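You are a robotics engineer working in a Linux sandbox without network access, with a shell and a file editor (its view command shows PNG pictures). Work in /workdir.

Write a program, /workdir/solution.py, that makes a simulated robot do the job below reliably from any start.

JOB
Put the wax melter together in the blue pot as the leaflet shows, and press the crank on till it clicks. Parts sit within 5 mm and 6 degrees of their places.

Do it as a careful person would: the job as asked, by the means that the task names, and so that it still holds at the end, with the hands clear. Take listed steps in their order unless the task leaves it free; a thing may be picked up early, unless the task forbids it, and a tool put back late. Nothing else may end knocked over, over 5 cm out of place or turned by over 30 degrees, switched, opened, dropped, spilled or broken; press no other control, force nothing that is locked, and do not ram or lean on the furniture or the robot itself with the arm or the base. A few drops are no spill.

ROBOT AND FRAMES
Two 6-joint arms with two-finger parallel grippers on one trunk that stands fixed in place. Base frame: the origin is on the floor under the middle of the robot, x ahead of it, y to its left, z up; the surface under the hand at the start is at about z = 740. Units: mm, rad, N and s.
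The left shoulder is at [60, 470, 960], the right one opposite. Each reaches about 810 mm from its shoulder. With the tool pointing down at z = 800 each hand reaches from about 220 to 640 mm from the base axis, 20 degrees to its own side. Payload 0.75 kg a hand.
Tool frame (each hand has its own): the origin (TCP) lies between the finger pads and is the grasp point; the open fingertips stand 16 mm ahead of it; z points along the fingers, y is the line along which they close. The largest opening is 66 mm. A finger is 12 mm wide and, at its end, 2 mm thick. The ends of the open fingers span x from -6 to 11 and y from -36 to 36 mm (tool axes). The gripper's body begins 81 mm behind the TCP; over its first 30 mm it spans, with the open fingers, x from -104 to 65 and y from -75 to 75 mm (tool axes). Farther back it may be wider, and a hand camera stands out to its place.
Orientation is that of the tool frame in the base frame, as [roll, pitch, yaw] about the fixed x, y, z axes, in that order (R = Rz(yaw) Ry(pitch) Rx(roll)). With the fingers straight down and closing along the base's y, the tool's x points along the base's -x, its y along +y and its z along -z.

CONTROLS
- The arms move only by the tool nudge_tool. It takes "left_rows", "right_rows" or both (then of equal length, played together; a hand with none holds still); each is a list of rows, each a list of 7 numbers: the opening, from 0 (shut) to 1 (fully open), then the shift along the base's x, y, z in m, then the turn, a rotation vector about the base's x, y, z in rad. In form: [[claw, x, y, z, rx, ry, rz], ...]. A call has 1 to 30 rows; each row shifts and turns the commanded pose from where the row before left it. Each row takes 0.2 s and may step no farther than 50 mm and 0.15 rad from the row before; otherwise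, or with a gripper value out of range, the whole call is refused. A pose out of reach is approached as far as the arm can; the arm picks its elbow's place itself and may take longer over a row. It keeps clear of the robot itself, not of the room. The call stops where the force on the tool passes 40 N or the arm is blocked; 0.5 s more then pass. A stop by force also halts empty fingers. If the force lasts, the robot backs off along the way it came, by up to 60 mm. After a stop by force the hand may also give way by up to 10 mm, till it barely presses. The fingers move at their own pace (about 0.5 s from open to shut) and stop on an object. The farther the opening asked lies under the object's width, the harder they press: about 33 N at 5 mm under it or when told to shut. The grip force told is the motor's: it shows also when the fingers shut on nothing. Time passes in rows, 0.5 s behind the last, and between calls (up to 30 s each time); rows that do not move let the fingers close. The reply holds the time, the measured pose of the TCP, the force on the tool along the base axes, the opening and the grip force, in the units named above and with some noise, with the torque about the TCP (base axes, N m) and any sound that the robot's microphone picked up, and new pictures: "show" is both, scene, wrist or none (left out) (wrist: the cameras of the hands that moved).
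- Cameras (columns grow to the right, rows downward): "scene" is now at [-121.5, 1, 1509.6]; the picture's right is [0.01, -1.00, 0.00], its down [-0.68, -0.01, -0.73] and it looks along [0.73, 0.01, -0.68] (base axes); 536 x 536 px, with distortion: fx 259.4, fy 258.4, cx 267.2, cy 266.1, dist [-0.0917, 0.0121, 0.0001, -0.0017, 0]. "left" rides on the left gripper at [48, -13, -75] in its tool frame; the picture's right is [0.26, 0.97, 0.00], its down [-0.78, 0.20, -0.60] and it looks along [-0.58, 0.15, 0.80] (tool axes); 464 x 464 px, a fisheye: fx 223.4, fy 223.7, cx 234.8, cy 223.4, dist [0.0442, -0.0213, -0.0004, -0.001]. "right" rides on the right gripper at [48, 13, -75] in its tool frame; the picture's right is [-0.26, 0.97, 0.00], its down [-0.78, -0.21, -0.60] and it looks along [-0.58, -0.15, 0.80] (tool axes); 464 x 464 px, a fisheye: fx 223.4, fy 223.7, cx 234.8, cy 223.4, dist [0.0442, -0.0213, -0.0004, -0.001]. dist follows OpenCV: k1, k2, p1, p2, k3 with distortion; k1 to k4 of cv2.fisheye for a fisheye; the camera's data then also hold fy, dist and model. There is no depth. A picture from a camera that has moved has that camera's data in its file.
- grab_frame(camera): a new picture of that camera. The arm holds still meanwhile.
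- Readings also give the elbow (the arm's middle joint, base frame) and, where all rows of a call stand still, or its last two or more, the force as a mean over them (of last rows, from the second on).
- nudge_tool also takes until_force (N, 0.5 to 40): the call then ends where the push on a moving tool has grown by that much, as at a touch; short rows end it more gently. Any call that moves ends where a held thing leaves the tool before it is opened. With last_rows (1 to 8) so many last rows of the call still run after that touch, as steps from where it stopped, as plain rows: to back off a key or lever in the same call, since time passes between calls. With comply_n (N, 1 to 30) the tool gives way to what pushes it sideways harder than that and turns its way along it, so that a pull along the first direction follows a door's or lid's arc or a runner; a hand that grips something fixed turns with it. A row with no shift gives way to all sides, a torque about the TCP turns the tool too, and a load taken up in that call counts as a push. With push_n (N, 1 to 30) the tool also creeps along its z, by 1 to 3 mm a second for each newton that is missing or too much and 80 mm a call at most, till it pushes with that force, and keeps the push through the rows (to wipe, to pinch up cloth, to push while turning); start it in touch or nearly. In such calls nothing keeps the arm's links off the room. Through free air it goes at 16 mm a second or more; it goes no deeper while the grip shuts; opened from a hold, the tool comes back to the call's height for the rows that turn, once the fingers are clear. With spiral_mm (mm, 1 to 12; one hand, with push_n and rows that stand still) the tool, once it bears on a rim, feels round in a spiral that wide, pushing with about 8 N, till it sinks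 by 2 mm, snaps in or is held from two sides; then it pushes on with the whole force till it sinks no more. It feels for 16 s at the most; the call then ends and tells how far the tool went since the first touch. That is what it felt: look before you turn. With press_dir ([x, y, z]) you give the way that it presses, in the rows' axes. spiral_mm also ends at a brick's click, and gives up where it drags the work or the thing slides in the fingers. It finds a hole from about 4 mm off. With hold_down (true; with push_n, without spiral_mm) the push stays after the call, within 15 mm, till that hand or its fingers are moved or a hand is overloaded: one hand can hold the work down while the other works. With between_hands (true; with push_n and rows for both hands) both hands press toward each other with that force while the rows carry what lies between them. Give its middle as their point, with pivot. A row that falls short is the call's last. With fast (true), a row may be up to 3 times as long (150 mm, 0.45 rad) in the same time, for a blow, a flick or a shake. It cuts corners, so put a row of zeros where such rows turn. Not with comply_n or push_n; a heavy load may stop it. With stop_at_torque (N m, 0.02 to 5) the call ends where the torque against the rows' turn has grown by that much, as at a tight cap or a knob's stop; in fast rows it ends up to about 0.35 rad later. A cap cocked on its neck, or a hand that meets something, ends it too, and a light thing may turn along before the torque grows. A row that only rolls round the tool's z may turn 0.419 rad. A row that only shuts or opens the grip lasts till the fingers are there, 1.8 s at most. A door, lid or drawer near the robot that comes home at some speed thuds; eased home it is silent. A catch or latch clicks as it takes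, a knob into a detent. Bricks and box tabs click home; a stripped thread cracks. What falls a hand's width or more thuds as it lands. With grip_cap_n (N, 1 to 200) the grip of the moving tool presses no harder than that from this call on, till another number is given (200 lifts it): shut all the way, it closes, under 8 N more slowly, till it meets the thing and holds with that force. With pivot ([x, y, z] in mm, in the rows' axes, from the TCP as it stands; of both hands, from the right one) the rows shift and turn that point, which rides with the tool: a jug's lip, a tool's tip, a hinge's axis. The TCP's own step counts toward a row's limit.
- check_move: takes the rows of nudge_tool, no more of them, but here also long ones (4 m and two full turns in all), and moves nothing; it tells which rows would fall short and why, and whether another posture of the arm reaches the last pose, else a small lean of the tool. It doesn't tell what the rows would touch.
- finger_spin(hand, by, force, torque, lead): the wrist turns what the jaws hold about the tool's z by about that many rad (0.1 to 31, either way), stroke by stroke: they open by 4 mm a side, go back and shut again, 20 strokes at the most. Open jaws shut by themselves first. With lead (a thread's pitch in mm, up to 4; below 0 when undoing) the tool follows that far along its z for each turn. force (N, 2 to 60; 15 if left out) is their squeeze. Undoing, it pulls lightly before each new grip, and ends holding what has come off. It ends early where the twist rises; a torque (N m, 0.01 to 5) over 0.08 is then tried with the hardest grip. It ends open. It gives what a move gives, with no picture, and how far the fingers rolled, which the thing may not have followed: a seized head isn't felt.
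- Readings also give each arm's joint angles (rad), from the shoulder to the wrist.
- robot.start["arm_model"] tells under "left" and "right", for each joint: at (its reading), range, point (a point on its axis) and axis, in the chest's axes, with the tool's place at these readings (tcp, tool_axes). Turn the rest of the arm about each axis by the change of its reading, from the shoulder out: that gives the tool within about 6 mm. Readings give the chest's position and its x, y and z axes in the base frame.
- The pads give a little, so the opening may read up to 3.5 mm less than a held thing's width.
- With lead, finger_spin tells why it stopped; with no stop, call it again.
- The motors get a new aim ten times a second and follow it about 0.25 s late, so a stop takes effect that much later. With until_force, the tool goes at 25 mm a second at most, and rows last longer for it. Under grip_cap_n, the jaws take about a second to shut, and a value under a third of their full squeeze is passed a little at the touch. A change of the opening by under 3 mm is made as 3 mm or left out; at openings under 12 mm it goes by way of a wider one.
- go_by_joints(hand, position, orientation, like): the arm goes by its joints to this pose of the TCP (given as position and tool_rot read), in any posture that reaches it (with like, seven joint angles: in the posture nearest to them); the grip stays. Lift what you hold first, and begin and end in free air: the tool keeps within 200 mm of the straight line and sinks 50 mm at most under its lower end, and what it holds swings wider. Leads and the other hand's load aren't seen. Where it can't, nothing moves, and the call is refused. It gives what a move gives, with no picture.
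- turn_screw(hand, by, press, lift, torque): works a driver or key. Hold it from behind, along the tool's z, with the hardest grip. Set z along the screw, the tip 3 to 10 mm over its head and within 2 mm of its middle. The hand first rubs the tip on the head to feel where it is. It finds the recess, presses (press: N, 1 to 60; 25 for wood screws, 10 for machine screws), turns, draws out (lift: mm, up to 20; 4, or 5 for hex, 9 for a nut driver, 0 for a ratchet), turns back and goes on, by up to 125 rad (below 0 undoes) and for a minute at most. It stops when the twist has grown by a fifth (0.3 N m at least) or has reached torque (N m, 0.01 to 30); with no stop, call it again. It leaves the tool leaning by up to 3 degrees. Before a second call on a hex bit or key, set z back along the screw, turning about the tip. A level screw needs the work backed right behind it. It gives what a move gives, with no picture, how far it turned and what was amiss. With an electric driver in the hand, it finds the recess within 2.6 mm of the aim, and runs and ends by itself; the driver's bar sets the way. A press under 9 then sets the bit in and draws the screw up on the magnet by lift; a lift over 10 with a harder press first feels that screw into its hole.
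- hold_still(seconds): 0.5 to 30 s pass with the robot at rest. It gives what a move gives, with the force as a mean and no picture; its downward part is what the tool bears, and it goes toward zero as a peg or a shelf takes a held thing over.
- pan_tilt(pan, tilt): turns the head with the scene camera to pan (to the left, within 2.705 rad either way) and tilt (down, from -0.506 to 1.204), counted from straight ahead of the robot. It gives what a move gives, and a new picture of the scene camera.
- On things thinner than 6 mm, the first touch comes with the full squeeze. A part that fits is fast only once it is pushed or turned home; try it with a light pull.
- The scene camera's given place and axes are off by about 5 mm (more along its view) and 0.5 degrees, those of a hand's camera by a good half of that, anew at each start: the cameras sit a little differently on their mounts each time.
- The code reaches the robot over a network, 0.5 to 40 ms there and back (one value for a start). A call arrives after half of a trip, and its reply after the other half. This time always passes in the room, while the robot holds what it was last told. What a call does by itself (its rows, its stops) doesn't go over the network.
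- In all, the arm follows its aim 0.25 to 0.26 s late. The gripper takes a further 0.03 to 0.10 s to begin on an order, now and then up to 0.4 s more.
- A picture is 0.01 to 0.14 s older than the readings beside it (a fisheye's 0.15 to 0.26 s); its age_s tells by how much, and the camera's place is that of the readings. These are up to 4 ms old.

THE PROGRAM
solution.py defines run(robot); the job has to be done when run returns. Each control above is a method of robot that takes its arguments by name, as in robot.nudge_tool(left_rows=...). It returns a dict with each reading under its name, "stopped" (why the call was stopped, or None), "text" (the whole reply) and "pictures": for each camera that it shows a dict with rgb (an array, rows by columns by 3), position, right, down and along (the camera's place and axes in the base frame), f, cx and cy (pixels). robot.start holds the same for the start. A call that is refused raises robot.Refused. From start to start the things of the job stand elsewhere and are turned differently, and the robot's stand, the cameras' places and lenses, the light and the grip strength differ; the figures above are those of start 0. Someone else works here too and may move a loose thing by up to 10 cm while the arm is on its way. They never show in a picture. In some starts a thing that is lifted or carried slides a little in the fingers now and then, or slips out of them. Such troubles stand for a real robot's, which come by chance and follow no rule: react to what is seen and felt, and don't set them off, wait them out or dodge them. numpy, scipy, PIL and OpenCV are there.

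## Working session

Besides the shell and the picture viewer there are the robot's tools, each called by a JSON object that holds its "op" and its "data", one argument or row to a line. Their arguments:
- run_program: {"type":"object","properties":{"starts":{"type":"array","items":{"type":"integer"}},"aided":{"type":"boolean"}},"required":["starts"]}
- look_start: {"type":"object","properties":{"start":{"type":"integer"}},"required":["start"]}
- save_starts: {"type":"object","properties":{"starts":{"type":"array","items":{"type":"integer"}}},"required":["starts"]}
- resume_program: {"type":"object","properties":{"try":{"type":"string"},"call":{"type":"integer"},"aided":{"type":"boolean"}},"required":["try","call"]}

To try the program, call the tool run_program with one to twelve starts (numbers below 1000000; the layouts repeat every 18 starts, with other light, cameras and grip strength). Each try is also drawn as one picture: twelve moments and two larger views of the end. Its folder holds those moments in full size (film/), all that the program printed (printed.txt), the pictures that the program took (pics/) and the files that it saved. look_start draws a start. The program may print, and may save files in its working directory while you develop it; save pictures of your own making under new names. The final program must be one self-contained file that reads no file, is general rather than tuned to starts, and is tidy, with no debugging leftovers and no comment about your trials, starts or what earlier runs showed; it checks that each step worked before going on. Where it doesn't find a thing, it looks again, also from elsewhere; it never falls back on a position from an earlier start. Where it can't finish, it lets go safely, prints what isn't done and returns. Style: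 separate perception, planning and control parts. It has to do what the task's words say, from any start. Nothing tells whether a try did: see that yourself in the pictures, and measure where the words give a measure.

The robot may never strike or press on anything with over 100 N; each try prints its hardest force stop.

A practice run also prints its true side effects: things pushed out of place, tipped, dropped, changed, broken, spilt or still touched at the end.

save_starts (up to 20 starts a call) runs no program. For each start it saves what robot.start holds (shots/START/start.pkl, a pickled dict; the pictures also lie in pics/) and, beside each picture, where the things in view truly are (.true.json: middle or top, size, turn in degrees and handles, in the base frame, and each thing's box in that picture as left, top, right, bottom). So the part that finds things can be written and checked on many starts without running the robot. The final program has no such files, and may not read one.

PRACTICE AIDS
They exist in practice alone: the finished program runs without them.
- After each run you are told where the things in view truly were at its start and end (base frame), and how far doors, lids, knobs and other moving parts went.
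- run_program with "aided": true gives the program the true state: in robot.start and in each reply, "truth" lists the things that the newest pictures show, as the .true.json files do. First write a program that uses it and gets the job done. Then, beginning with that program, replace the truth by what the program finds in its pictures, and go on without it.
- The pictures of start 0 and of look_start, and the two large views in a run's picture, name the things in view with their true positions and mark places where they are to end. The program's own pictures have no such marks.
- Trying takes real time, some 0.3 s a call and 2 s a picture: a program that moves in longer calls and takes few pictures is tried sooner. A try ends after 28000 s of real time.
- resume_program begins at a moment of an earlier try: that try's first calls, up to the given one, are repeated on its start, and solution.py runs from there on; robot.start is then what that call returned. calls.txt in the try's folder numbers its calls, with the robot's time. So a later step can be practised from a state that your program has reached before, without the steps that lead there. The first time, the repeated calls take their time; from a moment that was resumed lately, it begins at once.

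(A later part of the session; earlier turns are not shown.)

View /workdir/m0.png

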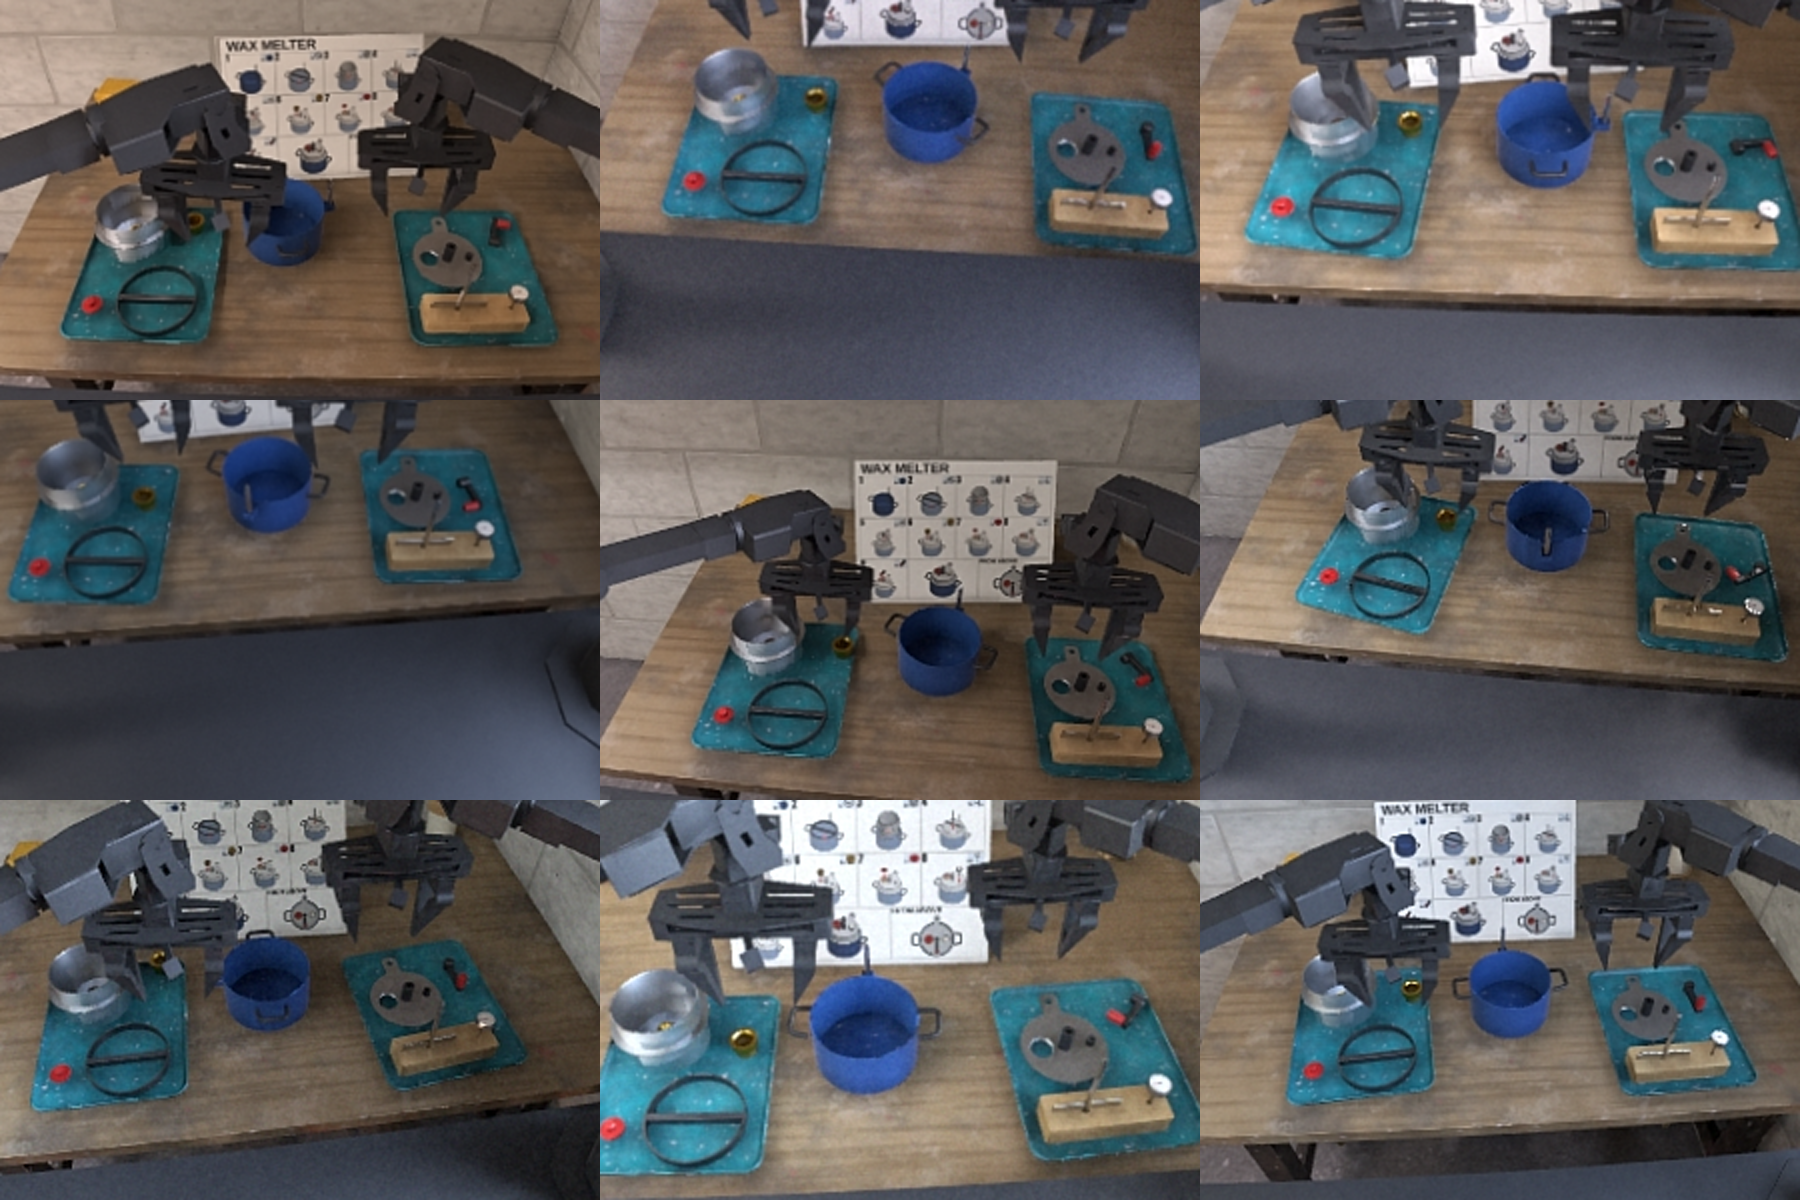

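View /workdir/m1.png

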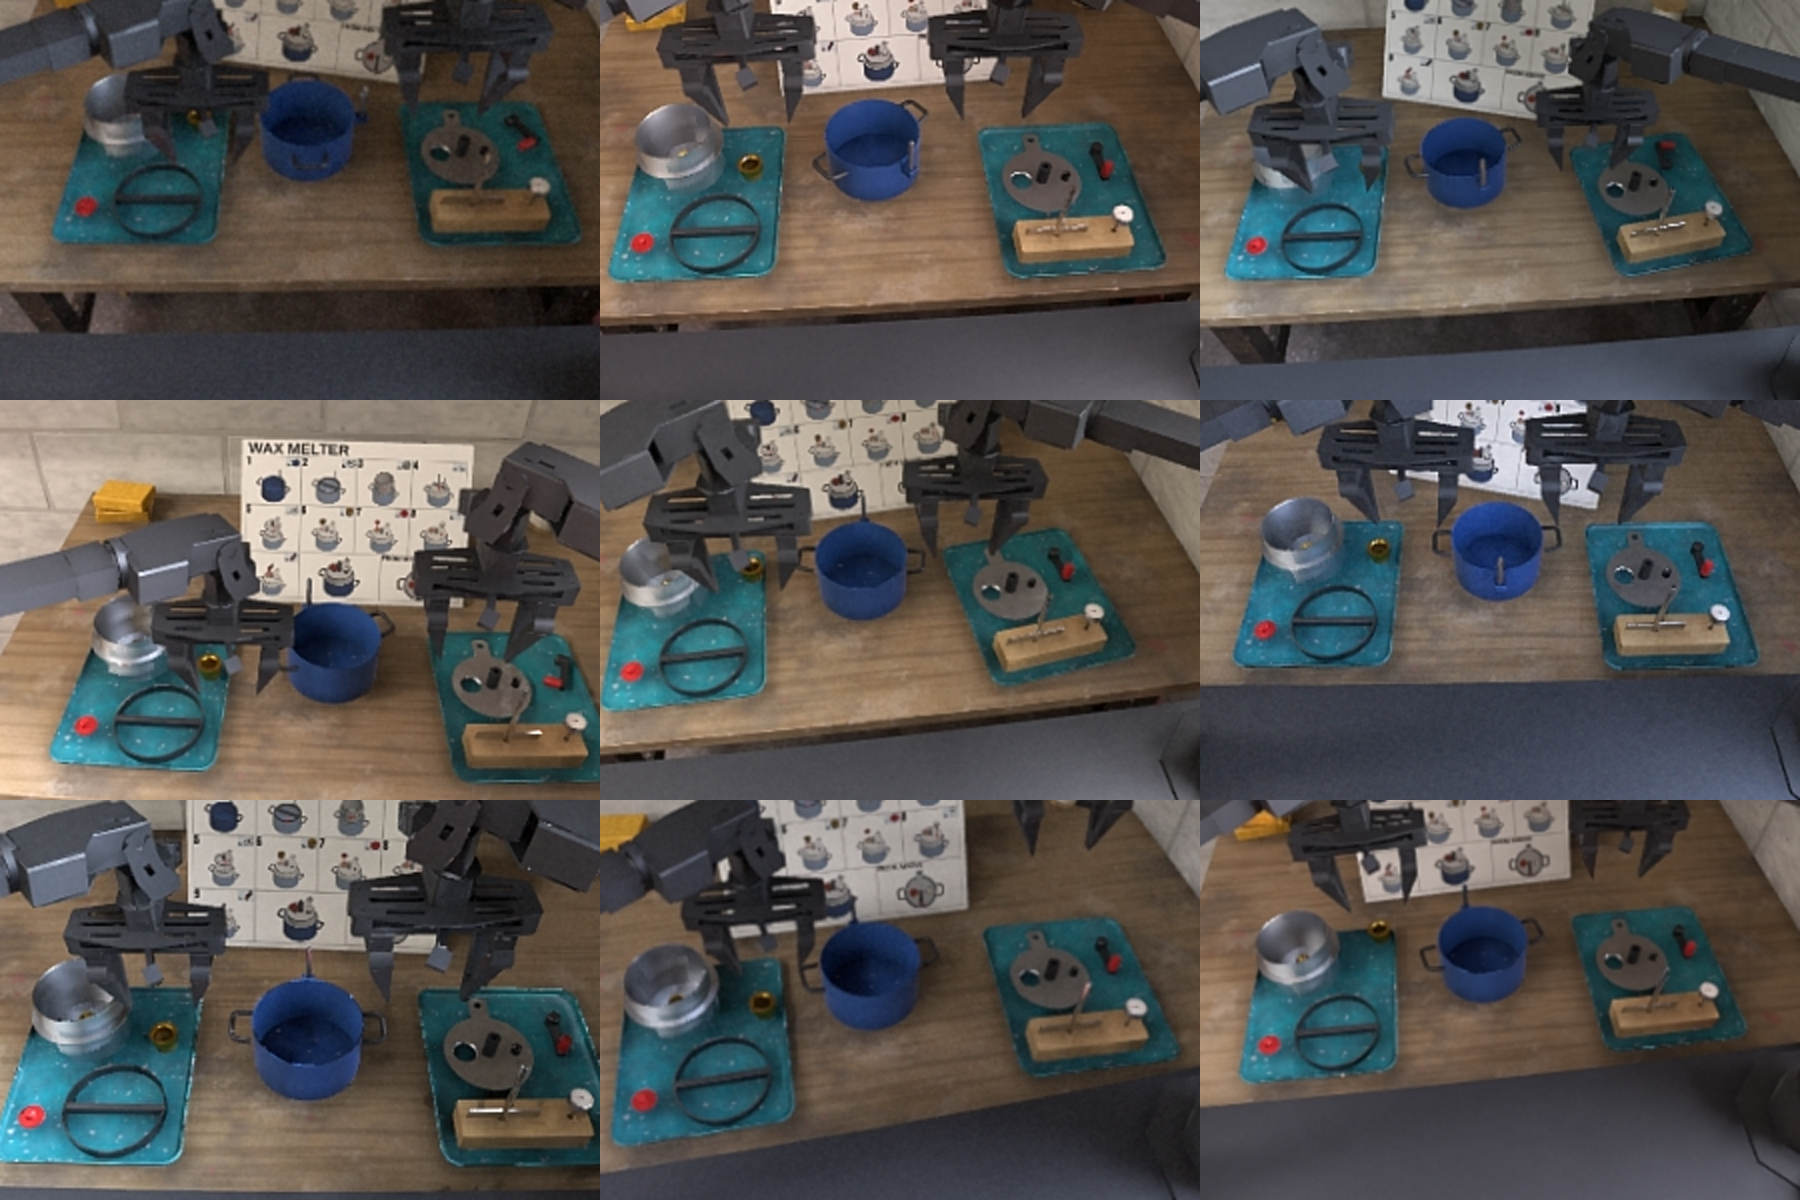

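```bash
mkdir -p /workdir/dev; cd /workdir; cat > dev/base0.py <<'EOF'
import numpy as np, cv2, pickle, time
from scipy.spatial.transform import Rotation as Rot
DOWN=np.diag([-1.,1,-1])
def rv(v): return Rot.from_rotvec(v).as_matrix()
def Rx(d): return rv([np.radians(d),0,0])
def Ry(d): return rv([0,np.radians(d),0])
def Rz(d): return rv([0,0,np.radians(d)])
np.set_printoptions(precision=1,suppress=True,linewidth=200)
LOG=[]
class Arm:
    def __init__(s,robot,h):
        s.r=robot; s.h=h; s.take(robot.start); s.cp=s.p.copy(); s.cR=s.R.copy(); s.claw=1.0
    def take(s,o):
        s.o=o
        s.p=np.array(o[s.h+'_position']); s.R=Rot.from_euler('xyz',o[s.h+'_tool_rot']).as_matrix()
    def rows(s,p,R,step=30,rstep=0.12):
        d=np.array(p,float)-s.cp; w=Rot.from_matrix(R@s.cR.T).as_rotvec()
        n=int(max(1,np.ceil(np.linalg.norm(d)/step),np.ceil(np.linalg.norm(w)/rstep)))
        return [[s.claw,*(d/n/1000),*(w/n)]]*n
    def move(s,p,R=None,step=30,rstep=0.12,**k):
        R=s.cR if R is None else R
        rows=s.rows(p,R,step,rstep)
        rows=[[float(x) for x in r] for r in rows]
        for i in range(0,len(rows),30):
            o=s.r.nudge_tool(**{s.h+'_rows':rows[i:i+30]},**k)
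            s.take(o)
            if o['stopped']: print('STOP',o['stopped']); break
        s.cp=np.array(p,float); s.cR=R
        print(s.h,'cmd',s.cp,'err',s.p-s.cp,np.degrees(Rot.from_matrix(s.R@s.cR.T).as_rotvec()),'F',o[s.h+'_ft_force'],'q',o[s.h+'_joint angles'],'t',o['clock'])
        return o
    def grip(s,c,**k):
        s.claw=c
        o=s.r.nudge_tool(**{s.h+'_rows':[[c,0,0,0,0,0,0]]*2},**k); s.take(o)
        print('grip',c,o[s.h+'_gripper_width'],o[s.h+'_gripper_force'])
        return o
def snap(robot,cam,tag=''):
    o=robot.grab_frame(camera=cam)
    LOG.append(dict(o,tag=tag,cam=cam))
    return o
def dump():
    pickle.dump(LOG,open('log.pkl','wb'))
EOF
cat > dev/e1.py <<'EOF'
def run(robot):
    L=Arm(robot,'left'); R=Arm(robot,'right')
    o=R.move([350,-380,1080],DOWN)
    print(o['text']); print([k for k in o])
    L.move([350,380,1080],DOWN)
    o=snap(robot,'scene')
    print(o['text']); print([k for k in o]); print(o.get('truth'))
    L.move([500,150,1080],DOWN)
    for z,x in ((1000,660),(930,630),(870,600)):
        ys=[150,50,-50,-150]
        if z==930: ys=ys[::-1]
        for y in ys:
            if z==870:
                L.move([x,y,960],Ry(-15)@Rz(-15)@DOWN)
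                if abs(y)<100: 
                    snap(robot,'left'); continue
                L.move([x,y,z+20])
                snap(robot,'left')
                L.move([x,y,960])
            else:
                L.move([x,y,z+20],Ry(-25)@Rz(-15)@DOWN)
                snap(robot,'left')
    dump()
EOF
cat dev/base0.py dev/e1.py > solution.py
```

```text
(no output)
```

{"op": "run_program", "data": {
  "starts": [7],
  "aided": true
}}

```text
start 7: the program ran to its end; ended at 25 s after 32 calls; force stops 0; side effects: none; picture: runs/002_start7/film.png
truly, at the start (base frame, mm): water pot middle [447.0, 8.0, 807.0], turned -94.0 degrees; trivet middle [327.0, 241.0, 751.0], turned -91.0 degrees; wax pot middle [466.0, 302.0, 791.0], turned -91.0 degrees; stirrer middle [299.0, -276.0, 820.0], turned -87.0 degrees; melter lid middle [438.0, -279.0, 766.0], turned -87.0 degrees; wax strainer middle [442.0, 184.0, 760.0], turned -106.0 degrees; stopper middle [315.0, 351.0, 755.0], turned -91.0 degrees; dial thermometer middle [304.0, -367.0, 784.0], turned -87.0 degrees; crank middle [487.0, -396.0, 753.0], turned 176.0 degrees; stirrer block middle [300.0, -306.0, 760.0], turned -87.0 degrees; lid tray middle [396.0, -316.0, 746.0], turned -87.0 degrees; pot tray middle [398.0, 267.0, 746.0], turned -91.0 degrees; melter leaflet middle [708.0, 12.0, 873.0], turned -91.0 degrees
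truly, at the end (base frame, mm): water pot middle [447.0, 8.0, 807.0], turned -94.0 degrees; trivet middle [327.0, 241.0, 751.0], turned -91.0 degrees; wax pot middle [466.0, 302.0, 791.0], turned -91.0 degrees; stirrer middle [299.0, -276.0, 820.0], turned -87.0 degrees; melter lid middle [438.0, -279.0, 766.0], turned -87.0 degrees; wax strainer middle [442.0, 184.0, 760.0], turned -106.0 degrees; stopper middle [315.0, 351.0, 755.0], turned -91.0 degrees; dial thermometer middle [304.0, -367.0, 784.0], turned -87.0 degrees; crank middle [487.0, -396.0, 753.0], turned 176.0 degrees; pot tray middle [398.0, 267.0, 746.0], turned -91.0 degrees; stirrer block middle [300.0, -306.0, 760.0], turned -87.0 degrees; lid tray middle [396.0, -316.0, 746.0], turned -87.0 degrees; melter leaflet middle [708.0, 12.0, 873.0], turned -91.0 degrees
.  150. 1080.] err [-16.2  29.1  -3.1] [-0.2  0.8 -0. ] F [-4.5, 3.4, -2.4] q [0.597, 0.789, 0.0, 0.269, 0.012, 2.094, 0.602] t 7.1
left cmd [ 660.  150. 1020.] err [-169.    28.5   57.8] [-3.7 23.5 14.1] F [-1.2, 0.8, 1.2] q [0.599, 0.808, 0.0, 0.227, -0.009, 2.084, 0.583] t 7.8
left cmd [ 660.   50. 1020.] err [-168.2  127.9   56.1] [-3.6 23.6 14. ] F [1.2, 0.0, 1.3] q [0.599, 0.815, 0.0, 0.222, -0.009, 2.086, 0.583] t 8.6
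left cmd [ 660.  -50. 1020.] err [-169.   226.5   55.1] [-3.5 23.7 14. ] F [0.9, -0.9, 0.8] q [0.6, 0.817, 0.0, 0.22, -0.009, 2.086, 0.583] t 9.3
left cmd [ 660. -150. 1020.] err [-169.4  325.5   55. ] [-3.4 23.7 13.8] F [0.3, 0.8, 2.0] q [0.604, 0.813, 0.0, 0.227, -0.009, 2.082, 0.583] t 10.1
left cmd [ 630. -150.  950.] err [-168.5  325.5   47.4] [-2.6 24.5 14. ] F [10.0, -7.2, 1.1] q [0.637, 0.51, 0.0, 1.047, -0.009, 1.587, 0.62] t 11.4
left cmd [630. -50. 950.] err [-170.4  324.    50.7] [-2.9 24.3 13.9] F [8.0, -4.8, 1.5] q [0.459, 0.298, 0.0, 1.368, -0.007, 1.47, 0.443] t 12.7
left cmd [630.  50. 950.] err [-169.9  322.8   52.9] [-3.3 24.4 13.8] F [7.1, -2.3, 2.1] q [0.237, 0.182, 0.0, 1.529, 0.002, 1.422, 0.22] t 14.1
left cmd [630. 150. 950.] err [-172.1  324.4   52.9] [-3.8 24.6 13.7] F [8.2, -1.1, 2.0] q [-0.017, 0.138, 0.0, 1.588, 0.012, 1.41, -0.035] t 15.4
left cmd [600. 150. 960.] err [-174.5  323.1   56.2] [-1.8 24.2 13.9] F [-3.4, -0.7, -2.4] q [-0.017, 0.136, 0.0, 1.553, 0.016, 1.614, -0.038] t 16.4
left cmd [600. 150. 890.] err [-173.1  323.6   63.4] [-1.9 23.3 14. ] F [0.7, -0.9, 2.3] q [-0.017, 0.176, 0.0, 1.714, 0.016, 1.398, -0.037] t 17.5
left cmd [600. 150. 960.] err [-174.4  323.1   48.8] [-1.7 25.1 13.9] F [0.0, -0.4, -3.4] q [-0.017, 0.148, 0.0, 1.564, 0.016, 1.604, -0.035] t 18.7
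left cmd [600.  50. 960.] err [-174.4  327.9   58.6] [-1.4 24.  14.4] F [-7.7, 2.4, -2.7] q [0.223, 0.166, 0.0, 1.506, 0.045, 1.621, 0.209] t 20.0
left cmd [600. -50. 960.] err [-174.1  329.6   57.4] [-1.1 23.9 14.3] F [-7.2, 3.9, -2.9] q [0.445, 0.281, 0.0, 1.346, 0.073, 1.655, 0.431] t 21.4
left cmd [ 600. -150.  960.] err [-171.3  329.3   54.4] [-0.9 23.8 14.3] F [-7.9, 6.5, -3.3] q [0.628, 0.494, 0.0, 1.025, 0.094, 1.749, 0.625] t 22.7
left cmd [ 600. -150.  890.] err [-170.2  328.5   59.9] [-1.4 23.4 14.7] F [1.2, -0.4, 2.1] q [0.628, 0.503, 0.0, 1.225, 0.094, 1.527, 0.613] t 23.9
left cmd [ 600. -150.  960.] err [-170.6  328.7   52.9] [-0.8 24.  14.6] F [-5.4, 5.5, -3.0] q [0.628, 0.499, 0.0, 1.019, 0.094, 1.751, 0.63] t 25.0
```

```bash
cd /workdir; ls runs/002_start7 runs/002_start7/*/; head -c 5000 runs/002_start7/printed.txt; cat runs/002_start7/calls.txt | cut -c1-200 | head -20
```

```text
runs/002_start7:
calls.txt
film
film.png
log.pkl
pics
printed.txt
solution.py

runs/002_start7/film/:
00_0s.png
01_0s.png
02_5s.png
03_5s.png
04_10s.png
05_10s.png
06_15s.png
07_15s.png
08_21s.png
09_21s.png
10_25s.png
11_25s.png

runs/002_start7/pics/:
000_left.json
000_left.png
000_right.json
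000_right.png
000_scene.json
000_scene.png
003_scene.json
003_scene.png
006_left.json
006_left.png
008_left.json
008_left.png
010_left.json
010_left.png
013_left.json
013_left.png
015_left.json
015_left.png
017_left.json
017_left.png
019_left.json
019_left.png
022_left.json
022_left.png
025_left.json
025_left.png
028_left.json
028_left.png
031_left.json
031_left.png
034_left.json
034_left.png
right cmd [ 350. -380. 1080.] err [1.7 3.1 3.4] [ 0.5 -0.2 -0.2] F [5.8, 2.4, 2.9] q [0.305, -0.178, 0.0, 1.691, 0.007, 1.623, 0.307] t 2.1
clock: 2.1
left_position: [272.6, 98.8, 1063.2]
left_tool_rot: [3.117, -0.012, 3.14]
left_ft_force: [-1.0, 3.1, -2.3]
left_torque: [-0.08, -0.08, 0.07]
left_gripper_width: 65.9
left_gripper_force: 0.1
left_joint angles: [1.051, 0.258, 0.0, 1.218, 0.0, 1.691, 1.047]
left_elbow: [126.9, 352.8, 1235.0]
right_position: [351.7, -376.9, 1083.4]
right_tool_rot: [3.133, 0.004, 3.138]
right_ft_force: [5.8, 2.4, 2.9]
right_torque: [-0.03, -0.08, -0.07]
right_gripper_width: 65.9
right_gripper_force: 0.1
right_joint angles: [0.305, -0.178, 0.0, 1.691, 0.007, 1.623, 0.307]
right_elbow: [64.9, -468.0, 1266.0]
right joints allow a turn about the tool's z of: [2.618, -3.316]
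chest position: [0.0, 0.1, 960.2]
chest axes: [[1.0, 0.0, 0.0], [0.0, 1.0, 0.0], [0.0, 0.0, 1.0]]
head pan, tilt: [-0.047, 0.812]
['stopped', 'text', 'clock', 'left_position', 'left_tool_rot', 'left_ft_force', 'left_torque', 'left_gripper_width', 'left_gripper_force', 'left_joint angles', 'left_elbow', 'right_position', 'right_tool_rot', 'right_ft_force', 'right_torque', 'right_gripper_width', 'right_gripper_force', 'right_joint angles', 'right_elbow', "right joints allow a turn about the tool's z of", 'chest position', 'chest axes', 'head pan, tilt', 'truth', 'pictures']
left cmd [ 350.  380. 1080.] err [ 3.3 -1.6  0.8] [-0.6  0.5  0.1] F [5.6, -1.9, 2.5] q [0.295, -0.168, 0.0, 1.689, 0.014, 1.625, 0.295] t 4.7
taken
['stopped', 'text', 'taken', 'truth', 'pictures']
[{'name': 'water pot', 'centre': [447.0, 8.0, 807.0], 'size': [219.0, 172.0, 135.0], 'yaw': -94.0, 'tilt': 0, 'foot_top_z': [740.0, 875.0]}, {'name': 'trivet', 'centre': [327.0, 241.0, 751.0], 'size': [138.0, 138.0, 15.0], 'yaw': -91.0, 'tilt': 0, 'foot_top_z': [744.0, 759.0]}, {'name': 'wax pot', 'centre': [466.0, 302.0, 791.0], 'size': [141.0, 141.0, 95.0], 'yaw': -91.0, 'tilt': 0, 'foot_top_z': [744.0, 839.0]}, {'name': 'stirrer', 'centre': [299.0, -276.0, 820.0], 'size': [94.0, 8.0, 142.0], 'yaw': -87.0, 'tilt': 0, 'foot_top_z': [749.0, 891.0]}, {'name': 'melter lid', 'centre': [438.0, -279.0, 766.0], 'size': [128.0, 166.0, 45.0], 'yaw': -87.0, 'tilt': 0, 'foot_top_z': [744.0, 789.0]}, {'name': 'wax strainer', 'centre': [442.0, 184.0, 760.0], 'size': [40.0, 40.0, 32.0], 'yaw': -106.0, 'tilt': 0, 'foot_top_z': [744.0, 776.0]}, {'name': 'stopper', 'centre': [315.0, 351.0, 755.0], 'size': [34.0, 34.0, 22.0], 'yaw': -91.0, 'tilt': 0, 'foot_top_z': [744.0, 766.0]}, {'name': 'dial thermometer', 'centre': [304.0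, -367.0, 784.0], 'size': [30.0, 30.0, 71.0], 'yaw': -87.0, 'tilt': 1, 'foot_top_z': [748.0, 820.0]}, {'name': 'crank', 'centre': [487.0, -396.0, 753.0], 'size': [20.0, 72.0, 36.0], 'yaw': 176.0, 'tilt': 88, 'foot_top_z': [741.0, 766.0]}, {'name': 'stirrer block', 'centre': [300.0, -306.0, 760.0], 'size': [170.0, 55.0, 32.0], 'yaw': -87.0, 'tilt': 0, 'foot_top_z': [744.0, 776.0]}, {'name': 'lid tray', 'centre': [396.0, -316.0, 746.0], 'size': [250.0, 300.0, 13.0], 'yaw': -87.0, 'tilt': 0, 'foot_top_z': [740.0, 753.0]}, {'name': 'pot tray', 'centre': [398.0, 267.0, 746.0], 'size': [250.0, 300.0, 13.0], 'yaw': -91.0, 'tilt': 0, 'foot_top_z': [740.0, 753.0]}]
left cmd [ 500.  150. 1080.] err [-16.2  29.1  -3.1] [-0.2  0.8 -0. ] F [-4.5, 3.4, -2.4] q [0.597, 0.789, 0.0, 0.269, 0.012, 2.094, 0.602] t 7.1
left cmd [ 660.  150. 1020.] err [-169.    28.5   57.8] [-3.7 23.5 14.1] F [-1.2, 0.8, 1.2] q [0.599, 0.808, 0.0, 0.227, -0.009, 2.084, 0.583] t 7.8
left cmd [ 660.   50. 1020.] err [-168.2  127.9   56.1] [-3.6 23.6 14. ] F [1.2, 0.0, 1.3] q [0.599, 0.815, 0.0, 0.222, -0.009, 2.086, 0.583] t 8.6
left cmd [ 660.  -50. 1020.] err [-169.   226.5   55.1] [-3.5 23.7 14. ] F [0.9, -0.9, 0.8] q [0.6, 0.817, 0.0, 0.22, -0.009, 2.086, 0.583] t 9.3
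left cmd [ 660. -150. 1020.] err [-169.4  325.5   55. ] [-3.4 23.7 13.8] F [0.3, 0.8, 2.0] q [0.604, 0.813, 0.0, 0.227, -0.009, 2.082, 0.583] t 10.1
left cmd [ 630. -150.  950.] err [-168.5  325.5   47.4] [-2.6 24.5 14. ] F [10.0, -7.2, 1.1] q [0.637, 0.51, 0.0, 1.047, -0.009, 1.587, 0.62] t 11.4
left cmd [630. -50. 950.] err [-170.4  324.    50.7] [-2.9 24.3 13.9] F [8.0, -4.8, 1.5] q [0.459, 0.298, 0.0, 1.368, -0.007, 1.47, 0.443] t 12.7
left cmd [630.  50. 950.] err [-169.9  322.8   52.9] [-3.3 24.4 13.8] F [7.1, -2.3, 2.1] q [0.237, 0.182, 0.0, 1.529, 0.002, 1.422, 0.22] t 14.1
left cmd [630. 150. 950.] err [-172.1  324.4   52.9] [-3.8 24.6 13.7] F [8.2, -1.1, 2.0] q [-0.017, 0.138, 0.0, 1.588, 0.012, 1.41, -0.035] t 15.4
left cmd [600. 150. 960.] err [-174.5  323.1   56.2] [-1.8 24.2 13.9] F [-3.4, -0.7, -2.4] q [-0.017, 0.136, 0.0, 1.553, 0.016, 1.614, -0.038] t 16.4
left cmd [600. 150. 890.] err [-173.1  323.6   63.4] [-1.9 23.3 14. ] F [0.7, -0.9, 2.3] q [-0.017, 0.176, 0.0, 1.714, 0.016, 1.398, -0.037] t 17.5
left cmd [600. 150. 960.] err [-174.4  323.1   48.8] [-1.7 25.1 13.9] F [0.0, -0.4, -3.4] q [-0.017, 01 2.1 s nudge_tool
2 4.7 s nudge_tool
3 4.7 s grab_frame
4 7.1 s nudge_tool
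5 7.8 s nudge_tool
6 7.8 s grab_frame
7 8.6 s nudge_tool
8 8.6 s grab_frame
9 9.3 s nudge_tool
10 9.4 s grab_frame
11 10.1 s nudge_tool
12 10.1 s grab_frame
13 11.4 s nudge_tool
14 11.4 s grab_frame
15 12.7 s nudge_tool
16 12.8 s grab_frame
17 14.1 s nudge_tool
18 14.1 s grab_frame
19 15.4 s nudge_tool
20 15.5 s grab_frame
```

View /workdir/runs/002_start7/film.png

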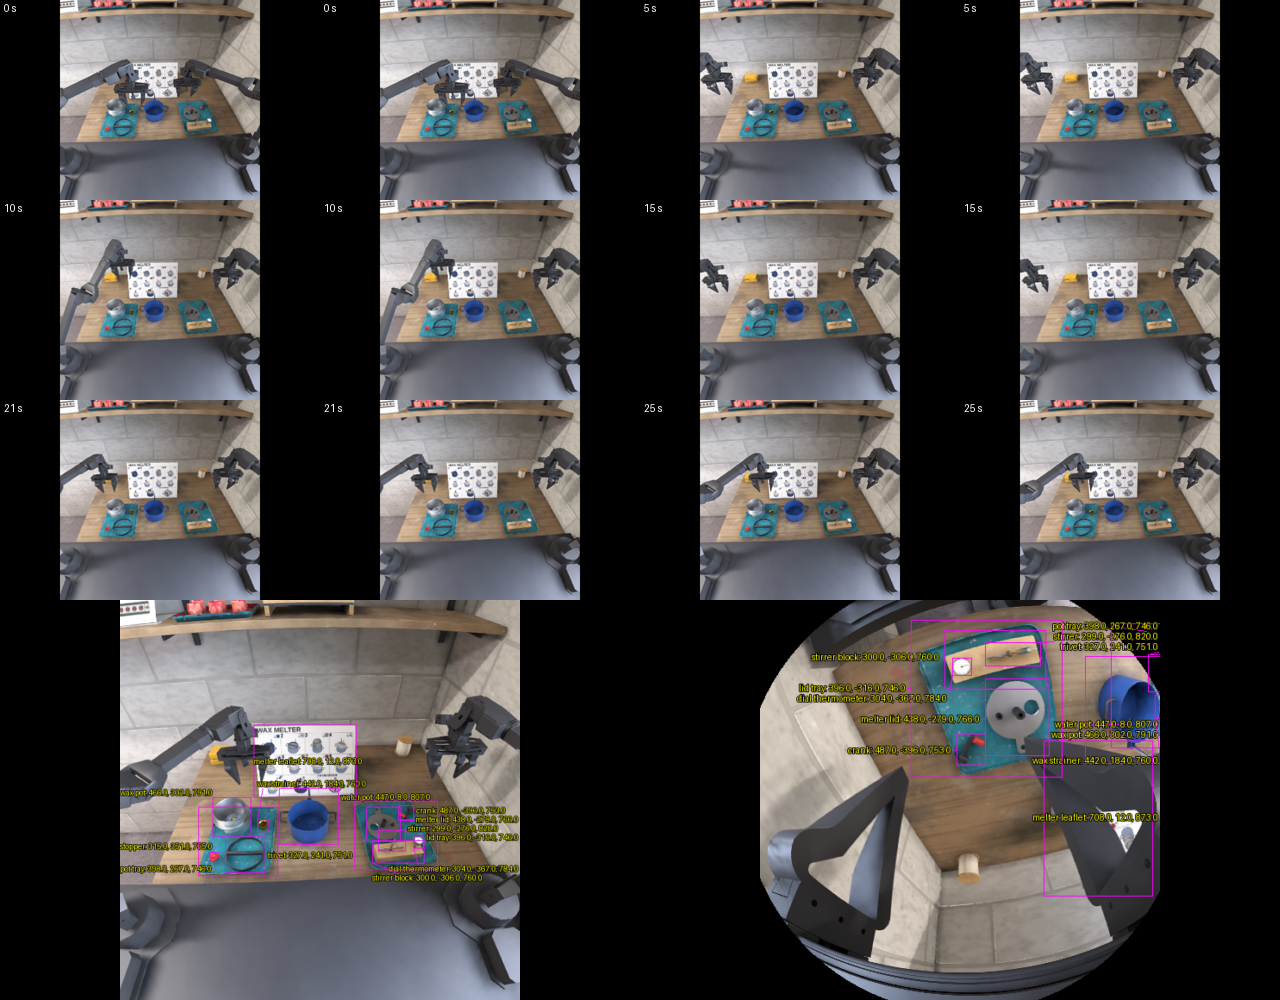

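```bash
cd /workdir; cat > dev/kin_check.py <<'EOF'
import pickle,numpy as np
from scipy.spatial.transform import Rotation as Rot
np.set_printoptions(precision=3,suppress=True,linewidth=200)
for i in (0,1,5):
  s=pickle.load(open(f'shots/{i}/start.pkl','rb'))
  for h in ('left','right'):
    m=s['arm_model'][h]
    P=np.array(m['point']);A=np.array(m['axis']);q=np.array(m['at']);t=np.array(m['tcp']);T=np.array(m['tool_axes'])
    # go to zero
    for j in range(7):
        if j==2: continue
        R=Rot.from_rotvec(-q[j]*A[j]/np.linalg.norm(A[j])).as_matrix()
        for k in range(j+1,7):
            P[k]=P[j]+R@(P[k]-P[j]);A[k]=R@A[k]
        t=P[j]+R@(t-P[j]);T=T@R.T
    print(h,P.round(1).tolist(),A.round(3).tolist(),t,T.round(3).tolist())
EOF
python3 dev/kin_check.py
```

```text
left [[60.0, 470.0, -48.1], [60.0, 470.0, 0.0], [60.0, 470.0, 0.0], [119.5, 470.0, 300.0], [119.5, 470.0, 500.1], [119.5, 470.0, 600.0], [119.4, 470.0, 704.7]] [[0.0, 0.0, -1.0], [-0.0, 1.0, 0.0], [0.0, 0.0, 0.0], [-0.0, 1.0, 0.0], [0.0, 0.0, -1.0], [-0.0, 1.0, -0.0], [0.0, -0.0, -1.0]] [119.407 470.045 799.735] [[1.0, -0.001, 0.001], [0.001, 1.0, 0.0], [-0.001, 0.0, 1.0]]
right [[60.0, -470.0, -48.0], [60.0, -470.0, 0.0], [60.0, -470.0, 0.0], [119.5, -470.0, 300.0], [119.5, -470.0, 500.1], [119.5, -470.0, 600.0], [119.6, -470.0, 704.7]] [[0.0, 0.0, 1.0], [0.0, 1.0, 0.0], [0.0, 0.0, 0.0], [0.0, 1.0, -0.0], [0.0, 0.0, 1.0], [0.0, 1.0, -0.0], [0.0, 0.0, 1.0]] [ 119.509 -469.953  799.755] [[1.0, 0.001, 0.001], [-0.001, 1.0, -0.0], [-0.001, 0.0, 1.0]]
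left [[60.0, 470.0, -48.0], [60.0, 470.0, -0.0], [60.0, 470.0, -0.0], [119.6, 470.1, 300.0], [119.6, 470.0, 500.0], [119.6, 470.0, 600.0], [119.6, 470.0, 704.7]] [[0.0, 0.0, -1.0], [-0.0, 1.0, 0.0], [0.0, 0.0, 0.0], [-0.0, 1.0, -0.0], [-0.0, 0.0, -1.0], [-0.0, 1.0, -0.0], [-0.0, -0.0, -1.0]] [119.538 470.004 799.77 ] [[1.0, -0.001, 0.001], [0.001, 1.0, -0.0], [-0.001, 0.0, 1.0]]
right [[60.0, -470.0, -48.1], [60.0, -470.0, 0.0], [60.0, -470.0, 0.0], [119.5, -470.0, 300.0], [119.5, -470.0, 500.0], [119.5, -470.0, 599.9], [119.4, -470.0, 704.7]] [[0.0, 0.0, 1.0], [0.0, 1.0, 0.0], [0.0, 0.0, 0.0], [0.0, 1.0, 0.0], [-0.0, 0.0, 1.0], [0.0, 1.0, 0.0], [-0.0, -0.0, 1.0]] [ 119.308 -470.046  799.678] [[1.0, 0.001, 0.001], [-0.001, 1.0, 0.0], [-0.001, -0.0, 1.0]]
left [[60.0, 470.0, -48.0], [60.0, 470.0, 0.0], [60.0, 470.0, 0.0], [119.5, 470.0, 300.0], [119.5, 470.0, 500.1], [119.6, 470.0, 600.1], [119.7, 470.0, 704.8]] [[0.0, 0.0, -1.0], [-0.0, 1.0, 0.0], [0.0, 0.0, 0.0], [-0.0, 1.0, -0.0], [-0.0, 0.0, -1.0], [0.0, 1.0, -0.0], [0.0, -0.0, -1.0]] [119.502 470.03  799.762] [[1.0, -0.001, 0.001], [0.001, 1.0, -0.0], [-0.001, 0.0, 1.0]]
right [[60.0, -470.0, -48.1], [60.0, -470.0, 0.0], [60.0, -470.0, 0.0], [119.5, -470.0, 300.0], [119.5, -470.0, 500.0], [119.5, -470.0, 600.1], [119.6, -469.9, 704.8]] [[0.0, 0.0, 1.0], [0.0, 1.0, 0.0], [0.0, 0.0, 0.0], [0.0, 1.0, -0.0], [-0.0, -0.0, 1.0], [0.0, 1.0, -0.0], [0.0, 0.0, 1.0]] [ 119.437 -469.927  799.719] [[1.0, 0.001, 0.001], [-0.001, 1.0, -0.0], [-0.001, 0.0, 1.0]]
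```

```bash
cd /workdir; cat >> dev/base0.py <<'EOF'
SH={'left':np.array([60.,470,960]),'right':np.array([60.,-470,960])}
SG={'left':-1.,'right':1.}
def rz(a): return rv([0,0,a])
def ry(a): return rv([0,a,0])
def fk(h,q):
    q=list(q)
    if len(q)==7: q=q[:2]+q[3:]
    s=SG[h]
    R=rz(s*q[0])@ry(q[1]); p=SH[h]+R@[59.5,0,300]
    R=R@ry(q[2]); p=p+R@[0,0,300]
    R=R@rz(s*q[3])@ry(q[4])@rz(s*q[5])
    return p+R@[0,0,199.75],R
def ik(h,p,R):
    s=SG[h]; w=np.array(p)-199.75*R[:,2]-SH[h]
    a=np.arctan2(w[1],w[0]); r=np.hypot(w[0],w[1]); d=np.linalg.norm(w)
    l1=np.hypot(59.5,300); b=np.arctan2(59.5,300)
    c=(d*d-l1*l1-9e4)/(2*l1*300)
    if abs(c)>1: return None
    e=np.arccos(c)
    sh=np.arctan2(r,w[2])-np.arctan2(300*np.sin(e),l1+300*np.cos(e))
    q1=sh-b; q2=e+b
    M=(rz(a)@ry(q1+q2)).T@R
    x=Rot.from_matrix(M).as_euler('ZYZ')
    return np.array([s*a,q1,q2,s*x[0],x[1],s*x[2]])
def az(h,p): return np.degrees(np.arctan2(p[1]-SH[h][1],p[0]-SH[h][0]))
def ori(head,lean=0,roll=0): return Rz(head)@Ry(-lean)@DOWN@Rz(roll)
EOF
cat > dev/e1.py <<'EOF'
def run(robot):
    L=Arm(robot,'left'); R=Arm(robot,'right')
    o=R.move([350,-380,1080],DOWN)
    for A,sg in ((L,1),(R,-1)):
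        A.move([450,sg*250,1050],ori(-20*sg,40))
        for p,l,hd in (((560,100,950),45,35),((665,170,965),50,20),((665,70,965),55,30),((630,70,900),45,30),((630,170,900),40,20),((590,150,840),30,25),((590,90,840),32,32)):
            p=np.array(p)*[1,sg,1]
            if p[2]<850 and abs(p[1])<100: continue
            print(ik(A.h,p,ori(-hd*sg,l)))
            A.move(p,ori(-hd*sg,l))
            snap(robot,A.h)
        A.move([560,sg*150,1000])
        A.move([350,sg*380,1080],DOWN)
    dump()
EOF
cat dev/base0.py dev/e1.py > solution.py; python3 -c "
from solution import *
for p,l,hd in (((560,100,950),45,35),((665,170,965),50,20),((665,70,965),55,30),((630,70,900),45,30),((630,170,900),40,20),((590,150,840),30,25),((590,90,840),32,32),((560,150,1000),30,25)): print(ik('left',p,ori(-hd,l)))
print(fk('left',[1.054, 0.269, 0.0, 1.239, 0.002, 1.656, 1.049]))
"
```

```text
[ 0.6  0.5  1.4 -0.1  0.4  0.1]
[ 0.5  0.7  1.1 -0.2  0.5  0.3]
[ 0.6  0.8  0.8 -0.1  0.5  0.2]
[ 0.6  0.8  1.  -0.1  0.6  0.2]
[ 0.5  0.7  1.2 -0.2  0.5  0.3]
[ 0.6  0.7  1.3 -0.1  0.6  0.2]
[ 0.6  0.9  1.1 -0.1  0.7  0.1]
[ 0.6  0.5  1.1 -0.1  1.   0.2]
(array([ 273.1,   94.2, 1052.5]), array([[-1.,  0., -0.],
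       [ 0.,  1.,  0.],
       [ 0.,  0., -1.]]))
```

{"op": "run_program", "data": {
  "starts": [7],
  "aided": true
}}

```text
start 7: the program ran to its end; ended at 33 s after 31 calls; force stops 0; side effects: none; picture: runs/003_start7/film.png
truly, at the start (base frame, mm): water pot middle [447.0, 8.0, 807.0], turned -94.0 degrees; trivet middle [327.0, 241.0, 751.0], turned -91.0 degrees; wax pot middle [466.0, 302.0, 791.0], turned -91.0 degrees; stirrer middle [299.0, -276.0, 820.0], turned -87.0 degrees; melter lid middle [438.0, -279.0, 766.0], turned -87.0 degrees; wax strainer middle [442.0, 184.0, 760.0], turned -106.0 degrees; stopper middle [315.0, 351.0, 755.0], turned -91.0 degrees; dial thermometer middle [304.0, -367.0, 784.0], turned -87.0 degrees; crank middle [487.0, -396.0, 753.0], turned 176.0 degrees; stirrer block middle [300.0, -306.0, 760.0], turned -87.0 degrees; lid tray middle [396.0, -316.0, 746.0], turned -87.0 degrees; pot tray middle [398.0, 267.0, 746.0], turned -91.0 degrees; melter leaflet middle [708.0, 12.0, 873.0], turned -91.0 degrees
truly, at the end (base frame, mm): water pot middle [447.0, 8.0, 807.0], turned -94.0 degrees; trivet middle [327.0, 241.0, 751.0], turned -91.0 degrees; wax pot middle [466.0, 302.0, 791.0], turned -91.0 degrees; stirrer middle [299.0, -276.0, 820.0], turned -87.0 degrees; melter lid middle [438.0, -279.0, 766.0], turned -87.0 degrees; wax strainer middle [442.0, 184.0, 760.0], turned -106.0 degrees; stopper middle [315.0, 351.0, 755.0], turned -91.0 degrees; dial thermometer middle [304.0, -367.0, 784.0], turned -87.0 degrees; crank middle [487.0, -396.0, 753.0], turned 176.0 degrees; stirrer block middle [300.0, -306.0, 760.0], turned -87.0 degrees; lid tray middle [396.0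, -316.0, 746.0], turned -87.0 degrees; pot tray middle [398.0, 267.0, 746.0], turned -91.0 degrees
0.182, 0.487, 0.248] t 8.0
[ 0.6  0.8  0.8 -0.1  0.5  0.2]
left cmd [665.  70. 965.] err [-2.7  3.7 -9.5] [ 0.2  1.5 -0.8] F [-10.6, 7.8, -0.7] q [0.593, 0.84, 0.0, 0.871, -0.086, 0.497, 0.117] t 9.3
[ 0.6  0.8  1.  -0.1  0.6  0.2]
left cmd [630.  70. 900.] err [-1.4  2.5 -5.1] [ 0.1  0.9 -0.5] F [-7.1, 5.1, 0.7] q [0.627, 0.85, 0.0, 0.976, -0.115, 0.55, 0.169] t 10.7
[ 0.5  0.7  1.2 -0.2  0.5  0.3]
left cmd [630. 170. 900.] err [ -4.1  -1.3 -19. ] [ 0.4  1.9 -0.9] F [9.6, -4.8, -2.8] q [0.517, 0.709, 0.0, 1.241, -0.175, 0.539, 0.272] t 12.0
[ 0.6  0.7  1.3 -0.1  0.6  0.2]
left cmd [590. 150. 840.] err [0.1 3.5 1.3] [-0.5  0.5 -0. ] F [-0.3, 0.5, 2.6] q [0.553, 0.742, 0.0, 1.265, -0.082, 0.618, 0.173] t 13.2
left cmd [ 560.  150. 1000.] err [  0.2   5.  -20.9] [ 0.8  2.2 -0.3] F [1.5, 0.5, -3.7] q [0.583, 0.522, 0.0, 1.162, -0.077, 0.981, 0.169] t 15.0
left cmd [ 350.  380. 1080.] err [ 1.8 -2.   2.7] [-0.7  0.2 -0.2] F [5.4, -1.6, 2.5] q [0.297, -0.175, 0.0, 1.691, 0.012, 1.627, 0.293] t 17.7
right cmd [ 450. -250. 1050.] err [-1.3 -0.1  5.6] [0.5 0.1 0.2] F [1.0, 0.0, 2.5] q [0.576, -0.112, 0.0, 1.873, -0.211, 0.705, 0.339] t 19.6
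[ 0.6  0.5  1.4 -0.1  0.4  0.1]
right cmd [ 560. -100.  950.] err [-3.1 -4.2 -6.4] [-0.   1.   0.2] F [-7.1, -5.0, 0.4] q [0.637, 0.506, 0.0, 1.426, -0.019, 0.44, 0.038] t 21.8
[ 0.5  0.7  1.1 -0.2  0.5  0.3]
right cmd [ 665. -170.  965.] err [-4.6  1.4 -7.3] [-0.   1.   1.1] F [-9.8, -6.1, -0.7] q [0.492, 0.658, 0.0, 1.157, -0.195, 0.482, 0.258] t 23.3
[ 0.6  0.8  0.8 -0.1  0.5  0.2]
right cmd [665. -70. 965.] err [ -3.7  -1.  -10.8] [-0.3  1.   0.3] F [-12.3, -8.7, -0.6] q [0.6, 0.843, 0.0, 0.871, -0.117, 0.489, 0.15] t 24.7
[ 0.6  0.8  1.  -0.1  0.6  0.2]
right cmd [630. -70. 900.] err [ 1.2 -0.7  0.4] [ 0.4 -0.1  0.5] F [1.3, 0.0, 2.1] q [0.628, 0.848, 0.0, 0.969, -0.127, 0.539, 0.18] t 25.9
[ 0.5  0.7  1.2 -0.2  0.5  0.3]
right cmd [ 630. -170.  900.] err [ -3.1   3.8 -17.8] [-0.5  1.3  0.6] F [10.5, 6.1, -2.6] q [0.524, 0.71, 0.0, 1.236, -0.201, 0.538, 0.302] t 27.3
[ 0.6  0.7  1.3 -0.1  0.6  0.2]
right cmd [ 590. -150.  840.] err [ 1.6 -1.1  2.7] [0.8 0.  0.1] F [2.0, 0.8, 1.8] q [0.555, 0.744, 0.0, 1.258, -0.084, 0.614, 0.176] t 28.5
right cmd [ 560. -150. 1000.] err [  0.2  -2.8 -20.9] [-0.5  2.1  0.2] F [-0.3, -0.6, -3.2] q [0.586, 0.524, 0.0, 1.162, -0.077, 0.974, 0.176] t 30.2
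right cmd [ 350. -380. 1080.] err [2.3 4.6 2.3] [ 0.5 -0.4  0.3] F [6.6, 2.1, 2.2] q [0.309, -0.178, 0.0, 1.695, 0.007, 1.614, 0.304] t 33.0
```

```bash
cd /workdir; cat > dev/vz.py <<'EOF'
import numpy as np, cv2, pickle, glob
np.set_printoptions(precision=2,suppress=True,linewidth=200)
def camR(c): return np.array([c['right'],c['down'],c['along']]).T
def projc(c,Q):
    Q=np.asarray(Q,float)
    k=c['dist']
    if c['model']=='fisheye':
        r=np.hypot(Q[...,0],Q[...,1])+1e-12; t=np.arctan2(r,Q[...,2]); t2=t*t
        s=t*(1+t2*(k[0]+t2*(k[1]+t2*(k[2]+t2*k[3]))))/r
        x,y=Q[...,0]*s,Q[...,1]*s
    else:
        a,b=Q[...,0]/Q[...,2],Q[...,1]/Q[...,2]; r2=a*a+b*b; s=1+r2*(k[0]+r2*(k[1]+r2*k[4]))
        x=a*s+2*k[2]*a*b+k[3]*(r2+2*a*a); y=b*s+k[2]*(r2+2*b*b)+2*k[3]*a*b
    return np.stack([c['f']*x+c['cx'],c['fy']*y+c['cy']],-1)
def proj(c,P): return projc(c,(np.asarray(P,float)-c['position'])@camR(c))
def plane(c,o,ex,ey,w,h,s):
    u,v=np.meshgrid((np.arange(w)-w/2)/s,(np.arange(h)-h/2)/s)
    P=np.array(o)+u[...,None]*np.array(ex)+v[...,None]*np.array(ey)
    m=proj(c,P).astype(np.float32)
    return cv2.remap(np.ascontiguousarray(c['rgb'][...,::-1]),m[...,0],m[...,1],cv2.INTER_CUBIC)
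def look(c,o,half,n=500):
    d=np.array(o)-c['position']; d/=np.linalg.norm(d)
    ex=np.cross(d,[0,0,1]); ex/=np.linalg.norm(ex); ey=np.cross(d,ex)
    return plane(c,o,ex,ey,n,n,n/2/half)
def mont(ims,nc):
    ims=list(ims)
    while len(ims)%nc: ims.append(np.zeros_like(ims[0]))
    return np.vstack([np.hstack(ims[i:i+nc]) for i in range(0,len(ims),nc)])
def load(n): return pickle.load(open(glob.glob(f'/workdir/runs/{n:03d}_*/log.pkl')[0],'rb'))
def gam(im,g=0.7): return (255*(im/255.)**g).astype(np.uint8)
def lab(im,t):
    im=np.ascontiguousarray(im); cv2.putText(im,str(t),(4,16),0,0.5,(0,255,255),1,cv2.LINE_AA); return im
EOF
cd dev; python3 -c "
from vz import *
L=load(3)
cv2.imwrite('../m0.png',mont([o['pictures'][o['cam']]['rgb'][::-1,::-1,::-1] for o in L],4))
"
```

```text
(no output)
```

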